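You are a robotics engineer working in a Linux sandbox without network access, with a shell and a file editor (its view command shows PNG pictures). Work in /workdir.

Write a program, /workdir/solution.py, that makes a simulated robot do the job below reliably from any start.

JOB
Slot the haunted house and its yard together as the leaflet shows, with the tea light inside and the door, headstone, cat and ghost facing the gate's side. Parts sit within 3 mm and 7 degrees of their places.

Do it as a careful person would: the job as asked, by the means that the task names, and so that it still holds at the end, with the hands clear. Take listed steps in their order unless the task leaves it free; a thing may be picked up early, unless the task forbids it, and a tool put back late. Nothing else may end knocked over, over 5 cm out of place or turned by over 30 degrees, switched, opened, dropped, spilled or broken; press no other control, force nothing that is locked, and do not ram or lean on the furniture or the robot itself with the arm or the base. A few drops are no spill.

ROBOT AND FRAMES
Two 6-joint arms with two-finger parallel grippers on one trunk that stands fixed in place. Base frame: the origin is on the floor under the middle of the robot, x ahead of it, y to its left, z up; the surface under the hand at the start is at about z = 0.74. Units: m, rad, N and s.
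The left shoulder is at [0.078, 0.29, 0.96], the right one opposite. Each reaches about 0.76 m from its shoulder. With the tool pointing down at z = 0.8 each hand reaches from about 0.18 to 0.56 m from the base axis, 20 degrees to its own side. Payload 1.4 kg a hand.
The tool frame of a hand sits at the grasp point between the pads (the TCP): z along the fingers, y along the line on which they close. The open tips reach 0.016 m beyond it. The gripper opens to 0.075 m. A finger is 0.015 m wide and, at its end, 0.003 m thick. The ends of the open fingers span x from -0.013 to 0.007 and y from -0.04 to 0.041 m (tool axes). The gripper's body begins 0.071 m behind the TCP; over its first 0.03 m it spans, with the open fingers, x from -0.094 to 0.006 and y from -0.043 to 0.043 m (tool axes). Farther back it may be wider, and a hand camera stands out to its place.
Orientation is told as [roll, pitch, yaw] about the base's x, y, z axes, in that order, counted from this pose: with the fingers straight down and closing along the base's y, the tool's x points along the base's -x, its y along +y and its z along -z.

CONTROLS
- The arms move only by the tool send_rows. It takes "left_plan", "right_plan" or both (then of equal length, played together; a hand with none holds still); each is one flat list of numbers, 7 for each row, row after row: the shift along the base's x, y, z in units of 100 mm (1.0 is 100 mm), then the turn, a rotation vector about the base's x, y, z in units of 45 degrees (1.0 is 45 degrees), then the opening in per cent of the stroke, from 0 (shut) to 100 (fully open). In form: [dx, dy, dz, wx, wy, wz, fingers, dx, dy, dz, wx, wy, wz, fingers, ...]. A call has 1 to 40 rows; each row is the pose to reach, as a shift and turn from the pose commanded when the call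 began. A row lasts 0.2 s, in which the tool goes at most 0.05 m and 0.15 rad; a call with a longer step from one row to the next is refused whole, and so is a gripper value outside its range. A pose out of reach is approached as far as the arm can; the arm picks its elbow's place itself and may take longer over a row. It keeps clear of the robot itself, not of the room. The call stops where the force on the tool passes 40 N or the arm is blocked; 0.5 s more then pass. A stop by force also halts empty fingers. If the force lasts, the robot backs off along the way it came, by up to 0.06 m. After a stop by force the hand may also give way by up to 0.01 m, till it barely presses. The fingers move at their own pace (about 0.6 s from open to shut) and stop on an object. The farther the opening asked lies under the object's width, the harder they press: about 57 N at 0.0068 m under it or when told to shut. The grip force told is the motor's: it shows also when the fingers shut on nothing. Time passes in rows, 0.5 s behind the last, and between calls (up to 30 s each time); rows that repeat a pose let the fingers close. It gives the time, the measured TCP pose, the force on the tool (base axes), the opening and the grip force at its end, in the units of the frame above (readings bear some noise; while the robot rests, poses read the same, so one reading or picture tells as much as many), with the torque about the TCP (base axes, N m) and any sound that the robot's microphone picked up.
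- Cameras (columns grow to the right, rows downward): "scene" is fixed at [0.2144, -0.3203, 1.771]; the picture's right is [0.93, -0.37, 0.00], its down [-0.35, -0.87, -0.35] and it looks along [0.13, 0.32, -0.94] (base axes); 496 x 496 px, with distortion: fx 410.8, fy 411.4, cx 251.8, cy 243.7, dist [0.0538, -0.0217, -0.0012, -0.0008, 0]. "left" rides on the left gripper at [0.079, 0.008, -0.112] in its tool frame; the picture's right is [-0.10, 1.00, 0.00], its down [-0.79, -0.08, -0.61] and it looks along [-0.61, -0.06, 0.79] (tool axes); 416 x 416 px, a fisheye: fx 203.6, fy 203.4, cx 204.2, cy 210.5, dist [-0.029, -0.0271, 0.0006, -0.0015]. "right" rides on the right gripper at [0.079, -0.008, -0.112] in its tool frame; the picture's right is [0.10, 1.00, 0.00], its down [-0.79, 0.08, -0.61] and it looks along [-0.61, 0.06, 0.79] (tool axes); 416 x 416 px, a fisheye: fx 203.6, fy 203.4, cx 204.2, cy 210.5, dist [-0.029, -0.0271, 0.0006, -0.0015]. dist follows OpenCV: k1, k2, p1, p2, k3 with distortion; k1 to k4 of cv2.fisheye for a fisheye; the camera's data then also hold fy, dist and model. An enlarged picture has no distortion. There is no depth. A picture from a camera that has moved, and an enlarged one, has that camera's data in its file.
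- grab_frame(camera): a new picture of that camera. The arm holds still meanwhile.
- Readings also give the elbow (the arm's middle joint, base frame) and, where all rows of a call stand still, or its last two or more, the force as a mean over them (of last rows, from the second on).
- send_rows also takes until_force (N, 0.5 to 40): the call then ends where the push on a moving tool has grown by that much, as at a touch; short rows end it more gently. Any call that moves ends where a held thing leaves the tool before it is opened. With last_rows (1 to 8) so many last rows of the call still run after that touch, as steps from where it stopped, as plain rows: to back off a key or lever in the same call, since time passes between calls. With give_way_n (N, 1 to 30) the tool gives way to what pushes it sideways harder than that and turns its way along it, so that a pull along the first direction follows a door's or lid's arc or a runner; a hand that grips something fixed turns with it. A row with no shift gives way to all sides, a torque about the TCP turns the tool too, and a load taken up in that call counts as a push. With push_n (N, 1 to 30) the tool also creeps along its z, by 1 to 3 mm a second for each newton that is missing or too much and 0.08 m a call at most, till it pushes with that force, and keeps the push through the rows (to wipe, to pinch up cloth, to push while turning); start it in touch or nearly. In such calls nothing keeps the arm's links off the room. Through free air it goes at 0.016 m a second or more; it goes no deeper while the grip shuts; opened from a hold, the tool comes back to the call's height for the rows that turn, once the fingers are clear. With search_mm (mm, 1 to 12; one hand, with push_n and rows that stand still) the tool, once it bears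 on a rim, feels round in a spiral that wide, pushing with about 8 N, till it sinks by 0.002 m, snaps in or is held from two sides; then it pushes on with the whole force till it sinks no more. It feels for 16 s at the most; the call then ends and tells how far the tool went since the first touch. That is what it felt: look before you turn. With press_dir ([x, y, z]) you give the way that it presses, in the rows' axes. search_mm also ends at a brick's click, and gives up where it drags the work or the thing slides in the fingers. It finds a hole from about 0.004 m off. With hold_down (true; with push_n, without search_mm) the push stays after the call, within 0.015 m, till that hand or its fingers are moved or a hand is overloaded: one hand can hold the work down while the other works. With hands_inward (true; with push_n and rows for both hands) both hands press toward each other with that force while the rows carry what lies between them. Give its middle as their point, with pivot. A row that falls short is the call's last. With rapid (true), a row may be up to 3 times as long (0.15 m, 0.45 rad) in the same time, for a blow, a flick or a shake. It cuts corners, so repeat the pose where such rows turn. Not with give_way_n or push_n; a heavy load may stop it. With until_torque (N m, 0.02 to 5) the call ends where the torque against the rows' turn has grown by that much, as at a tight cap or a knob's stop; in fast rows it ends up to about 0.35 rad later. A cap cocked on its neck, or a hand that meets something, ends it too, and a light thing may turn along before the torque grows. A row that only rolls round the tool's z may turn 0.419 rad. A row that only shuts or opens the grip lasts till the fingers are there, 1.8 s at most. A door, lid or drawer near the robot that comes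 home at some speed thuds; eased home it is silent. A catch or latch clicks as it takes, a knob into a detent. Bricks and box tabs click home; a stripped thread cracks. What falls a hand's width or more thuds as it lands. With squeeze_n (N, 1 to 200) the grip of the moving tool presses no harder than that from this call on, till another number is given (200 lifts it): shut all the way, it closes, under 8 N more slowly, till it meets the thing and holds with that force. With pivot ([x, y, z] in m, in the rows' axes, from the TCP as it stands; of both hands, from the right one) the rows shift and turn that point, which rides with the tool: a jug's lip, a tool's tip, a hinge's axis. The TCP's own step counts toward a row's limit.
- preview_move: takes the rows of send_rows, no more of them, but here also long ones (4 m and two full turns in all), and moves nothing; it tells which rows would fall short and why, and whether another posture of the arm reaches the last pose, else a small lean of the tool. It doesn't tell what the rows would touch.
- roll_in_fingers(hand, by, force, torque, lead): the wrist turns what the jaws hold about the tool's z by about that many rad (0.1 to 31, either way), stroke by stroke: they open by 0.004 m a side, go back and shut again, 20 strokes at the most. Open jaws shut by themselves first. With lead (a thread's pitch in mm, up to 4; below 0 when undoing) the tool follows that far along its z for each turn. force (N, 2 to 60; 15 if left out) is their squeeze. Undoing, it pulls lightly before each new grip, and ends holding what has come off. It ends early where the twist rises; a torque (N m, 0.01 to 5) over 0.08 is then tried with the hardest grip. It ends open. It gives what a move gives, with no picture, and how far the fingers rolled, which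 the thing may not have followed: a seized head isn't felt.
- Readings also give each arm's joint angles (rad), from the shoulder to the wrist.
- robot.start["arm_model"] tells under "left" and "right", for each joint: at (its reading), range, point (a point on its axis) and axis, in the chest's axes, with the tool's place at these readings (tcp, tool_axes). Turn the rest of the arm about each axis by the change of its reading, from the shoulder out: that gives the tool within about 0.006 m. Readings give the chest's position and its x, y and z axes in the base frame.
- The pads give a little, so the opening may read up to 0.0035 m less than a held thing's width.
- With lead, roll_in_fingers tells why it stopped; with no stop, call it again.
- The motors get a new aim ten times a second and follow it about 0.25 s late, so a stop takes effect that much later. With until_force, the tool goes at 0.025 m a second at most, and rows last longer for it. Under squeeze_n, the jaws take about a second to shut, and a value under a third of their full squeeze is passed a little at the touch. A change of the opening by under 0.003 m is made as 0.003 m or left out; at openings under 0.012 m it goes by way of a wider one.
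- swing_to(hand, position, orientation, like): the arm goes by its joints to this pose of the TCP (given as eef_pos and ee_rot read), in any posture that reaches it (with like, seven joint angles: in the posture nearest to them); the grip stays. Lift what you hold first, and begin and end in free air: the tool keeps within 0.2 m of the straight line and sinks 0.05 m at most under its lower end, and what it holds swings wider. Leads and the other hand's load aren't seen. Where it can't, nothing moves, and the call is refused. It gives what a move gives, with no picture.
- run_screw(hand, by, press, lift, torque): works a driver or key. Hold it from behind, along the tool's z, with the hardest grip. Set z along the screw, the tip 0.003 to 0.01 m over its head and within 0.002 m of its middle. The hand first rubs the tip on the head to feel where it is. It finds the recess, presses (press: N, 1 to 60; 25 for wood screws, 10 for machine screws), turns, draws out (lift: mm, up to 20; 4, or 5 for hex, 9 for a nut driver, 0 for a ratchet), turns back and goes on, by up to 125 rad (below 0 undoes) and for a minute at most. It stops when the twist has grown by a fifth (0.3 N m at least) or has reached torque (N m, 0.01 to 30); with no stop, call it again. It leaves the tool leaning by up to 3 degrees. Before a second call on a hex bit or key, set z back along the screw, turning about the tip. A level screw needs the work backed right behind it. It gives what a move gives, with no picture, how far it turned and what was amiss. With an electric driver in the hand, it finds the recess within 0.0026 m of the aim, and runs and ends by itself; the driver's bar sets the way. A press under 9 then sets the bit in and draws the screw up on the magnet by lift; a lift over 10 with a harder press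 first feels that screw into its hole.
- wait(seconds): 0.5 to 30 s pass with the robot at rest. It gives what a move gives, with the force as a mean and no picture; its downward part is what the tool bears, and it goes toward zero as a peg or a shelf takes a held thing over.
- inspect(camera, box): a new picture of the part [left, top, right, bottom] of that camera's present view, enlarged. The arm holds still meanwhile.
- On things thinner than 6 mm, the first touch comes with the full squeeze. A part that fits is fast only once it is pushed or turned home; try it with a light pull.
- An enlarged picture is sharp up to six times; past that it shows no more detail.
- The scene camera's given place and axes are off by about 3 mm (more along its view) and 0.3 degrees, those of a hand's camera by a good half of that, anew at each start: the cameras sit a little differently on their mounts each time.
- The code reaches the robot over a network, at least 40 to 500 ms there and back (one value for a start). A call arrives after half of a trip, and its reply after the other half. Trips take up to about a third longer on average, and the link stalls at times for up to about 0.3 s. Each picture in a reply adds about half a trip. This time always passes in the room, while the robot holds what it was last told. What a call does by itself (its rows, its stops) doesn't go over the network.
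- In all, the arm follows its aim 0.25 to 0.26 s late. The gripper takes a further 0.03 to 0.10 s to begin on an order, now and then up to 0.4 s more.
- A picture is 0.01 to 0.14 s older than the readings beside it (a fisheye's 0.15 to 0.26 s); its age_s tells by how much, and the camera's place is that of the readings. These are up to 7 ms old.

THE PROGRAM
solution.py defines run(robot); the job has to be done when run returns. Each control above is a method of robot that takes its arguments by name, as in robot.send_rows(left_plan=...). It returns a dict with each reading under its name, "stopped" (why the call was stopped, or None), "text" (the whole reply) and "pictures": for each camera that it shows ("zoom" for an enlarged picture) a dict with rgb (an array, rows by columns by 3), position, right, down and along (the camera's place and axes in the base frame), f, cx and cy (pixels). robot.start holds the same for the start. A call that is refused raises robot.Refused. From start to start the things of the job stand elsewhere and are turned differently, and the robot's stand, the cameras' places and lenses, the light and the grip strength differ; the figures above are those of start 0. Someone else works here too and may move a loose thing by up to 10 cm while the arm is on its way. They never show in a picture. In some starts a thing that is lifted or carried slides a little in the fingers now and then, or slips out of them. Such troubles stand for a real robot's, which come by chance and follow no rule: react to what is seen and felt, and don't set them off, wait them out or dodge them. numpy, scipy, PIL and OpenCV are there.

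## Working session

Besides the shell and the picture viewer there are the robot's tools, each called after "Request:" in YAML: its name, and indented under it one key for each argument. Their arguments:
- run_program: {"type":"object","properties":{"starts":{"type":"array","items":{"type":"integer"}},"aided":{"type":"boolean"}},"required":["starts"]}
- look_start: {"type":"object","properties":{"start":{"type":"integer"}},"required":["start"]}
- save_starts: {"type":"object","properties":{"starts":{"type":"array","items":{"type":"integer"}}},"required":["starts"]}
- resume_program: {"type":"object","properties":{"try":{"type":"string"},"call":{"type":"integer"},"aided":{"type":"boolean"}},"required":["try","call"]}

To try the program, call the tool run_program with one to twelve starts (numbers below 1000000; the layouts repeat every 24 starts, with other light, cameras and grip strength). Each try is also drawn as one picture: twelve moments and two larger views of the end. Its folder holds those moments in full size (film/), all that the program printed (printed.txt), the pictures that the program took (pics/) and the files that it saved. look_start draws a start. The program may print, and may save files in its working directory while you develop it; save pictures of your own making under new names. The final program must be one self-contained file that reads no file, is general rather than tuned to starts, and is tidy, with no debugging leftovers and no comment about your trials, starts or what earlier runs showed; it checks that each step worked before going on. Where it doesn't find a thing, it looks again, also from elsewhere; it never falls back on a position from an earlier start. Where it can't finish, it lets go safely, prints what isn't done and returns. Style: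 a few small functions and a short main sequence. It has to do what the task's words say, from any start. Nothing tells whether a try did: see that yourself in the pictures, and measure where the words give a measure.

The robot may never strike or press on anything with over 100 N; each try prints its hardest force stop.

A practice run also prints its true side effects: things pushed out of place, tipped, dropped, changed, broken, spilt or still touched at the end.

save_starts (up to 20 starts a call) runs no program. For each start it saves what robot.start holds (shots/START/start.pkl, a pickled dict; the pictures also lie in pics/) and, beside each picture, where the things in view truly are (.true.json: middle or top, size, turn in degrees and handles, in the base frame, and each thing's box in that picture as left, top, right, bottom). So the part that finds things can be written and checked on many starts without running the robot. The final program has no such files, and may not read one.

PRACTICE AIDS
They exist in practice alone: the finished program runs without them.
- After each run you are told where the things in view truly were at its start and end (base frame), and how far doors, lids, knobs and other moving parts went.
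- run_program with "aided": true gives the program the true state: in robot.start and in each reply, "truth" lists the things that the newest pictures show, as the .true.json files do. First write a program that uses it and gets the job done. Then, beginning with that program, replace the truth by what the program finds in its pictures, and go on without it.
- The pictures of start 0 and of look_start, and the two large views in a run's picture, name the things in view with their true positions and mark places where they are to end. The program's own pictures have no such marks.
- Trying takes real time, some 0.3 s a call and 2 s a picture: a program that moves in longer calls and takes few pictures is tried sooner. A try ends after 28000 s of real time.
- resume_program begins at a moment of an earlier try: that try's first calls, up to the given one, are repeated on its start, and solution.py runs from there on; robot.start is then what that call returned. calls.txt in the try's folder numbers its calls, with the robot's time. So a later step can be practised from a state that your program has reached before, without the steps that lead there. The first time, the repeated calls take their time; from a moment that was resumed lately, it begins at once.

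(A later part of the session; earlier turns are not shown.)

View /workdir/dev/a.png

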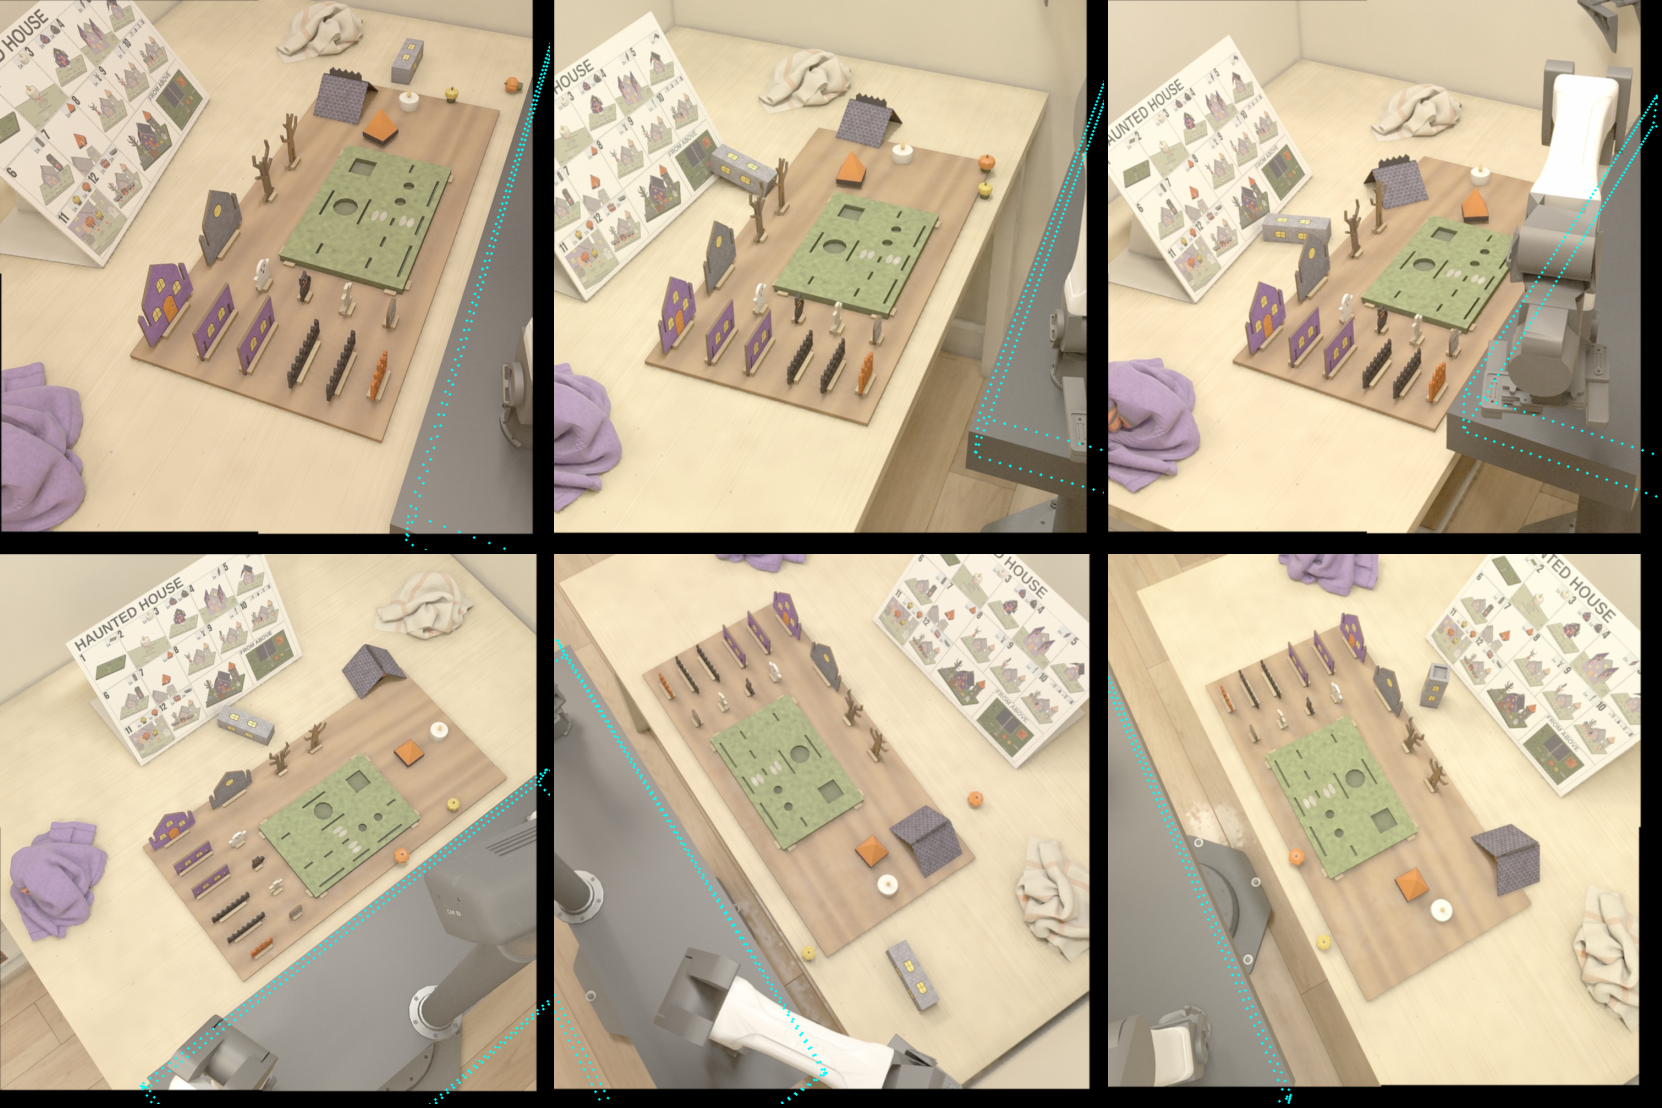

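```bash
cd /workdir/dev; grep -E "pre|hold|end|grip" /workdir/runs/017*/printed.txt | cut -c1-150 | head -40
```

```text
  40 pre     -0.44   0.17  -0.00  -0.02   0.70  -0.18 #8 cam 0.91 1.1mm part=stone gable found=0.269
  42 pre     -0.73   0.04   0.01  -0.02   0.72   0.28 #9 cam 0.79 0.9mm part=door wall found=0.38
  44 grip     0.26  -0.25  -0.73  -0.03   0.04   0.19 width=0.0032
  50 hold    -0.69   0.24   0.45   0.05  -0.33   0.15 #10 cam 0.98 1.6mm part=door wall found=0.947 width=0.0032
  52 hold    -0.33   0.02   0.81  -0.02  -0.66   0.06 #11 cam 0.98 0.9mm part=door wall found=0.965 width=0.0032
  72 hold    -0.35  -0.12   0.36   0.07  -0.28  -0.01 #12 cam 0.99 0.2mm part=door wall found=0.927 width=0.0032
  72 end      0.25  -0.25   2.29  -0.33   0.17  -0.16
  76 hold     0.01   0.09   0.05  -0.07   0.01  -0.01 #13 cam 0.98 1.9mm part=door wall found=0.958 width=0.0032
  94 hold    -0.19  -0.06   0.19   0.03  -0.12  -0.02 #14 cam 0.98 0.5mm part=door wall found=0.947 width=0.0032
  94 end      0.10  -0.35   2.19  -0.17  -0.06  -0.09
  99 hold    -0.01   0.06   0.07  -0.04  -0.00   0.01 #15 cam 0.98 1.3mm part=door wall found=0.961 width=0.0032
 118 hold    -0.25  -0.06   0.25   0.03  -0.17   0.00 #16 cam 0.98 1.3mm part=door wall found=0.927 width=0.0032
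 118 end     -0.02  -0.33   1.81  -0.38  -0.11  -0.13
 123 pre     -0.10  -0.55  -0.00   0.03   0.48  -0.13 #17 cam 0.80 5.8mm part=right window wall found=0.925
 125 grip    -0.32   0.60   0.23  -0.02  -0.09   0.01 width=0.003
 132 hold    -0.99   0.16   0.00   0.07  -0.12   0.08 #18 cam 0.92 2.5mm part=right window wall found=0.879 width=0.003
 135 hold    -0.00   0.01   0.02  -0.02   0.02   0.03 #19 cam 0.92 0.2mm part=right window wall found=0.881 width=0.003
 151 hold    -0.02   3.90   0.32   0.01  -0.15   0.10 #20 cam 0.98 0.5mm part=right window wall found=0.786 width=0.003
 151 end      0.02   3.98   1.47   0.00  -0.31  -0.24
 156 pre     -0.14  -0.72  -0.00   0.03   0.43  -0.08 #21 cam 0.76 1.0mm part=left window wall found=0.933
 158 grip     1.05   0.13   0.52  -0.03  -0.06  -0.09 width=0.0032
 164 hold    -1.46   0.15  -0.17   0.03   0.00   0.09 #22 cam 0.84 1.0mm part=left window wall found=0.914 width=0.0032
 166 hold    -0.11  -0.01   0.16  -0.01  -0.01   0.01 #23 cam 0.85 0.2mm part=left window wall found=0.853 width=0.0032
 190 hold     0.12   0.08  -0.23  -0.08   0.01   0.02 #24 cam 0.81 3.0mm part=left window wall found=0.943 width=0.0032
 190 end     -0.71  -0.11   2.26   0.45  -0.72  -0.54
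 198 hold    -0.01  -0.07   0.23   0.05   0.07   0.01 #25 cam 0.83 0.1mm part=left window wall found=0.872 width=0.0032
 232 hold     0.05   0.09  -0.22  -0.11  -0.05   0.01 #26 cam 0.78 0.9mm part=left window wall found=0.936 width=0.0032
 232 end     -0.69  -1.01   2.54  -0.11  -0.23  -0.45
 240 hold    -0.11  -0.09   0.27   0.10   0.01  -0.02 #27 cam 0.83 0.3mm part=left window wall found=0.844 width=0.0032
 269 hold     0.05   0.10  -0.22  -0.12  -0.06   0.01 #28 cam 0.78 0.5mm part=left window wall found=0.946 width=0.0032
 269 end     -0.66  -0.44   2.52   0.05  -0.26  -0.32
```

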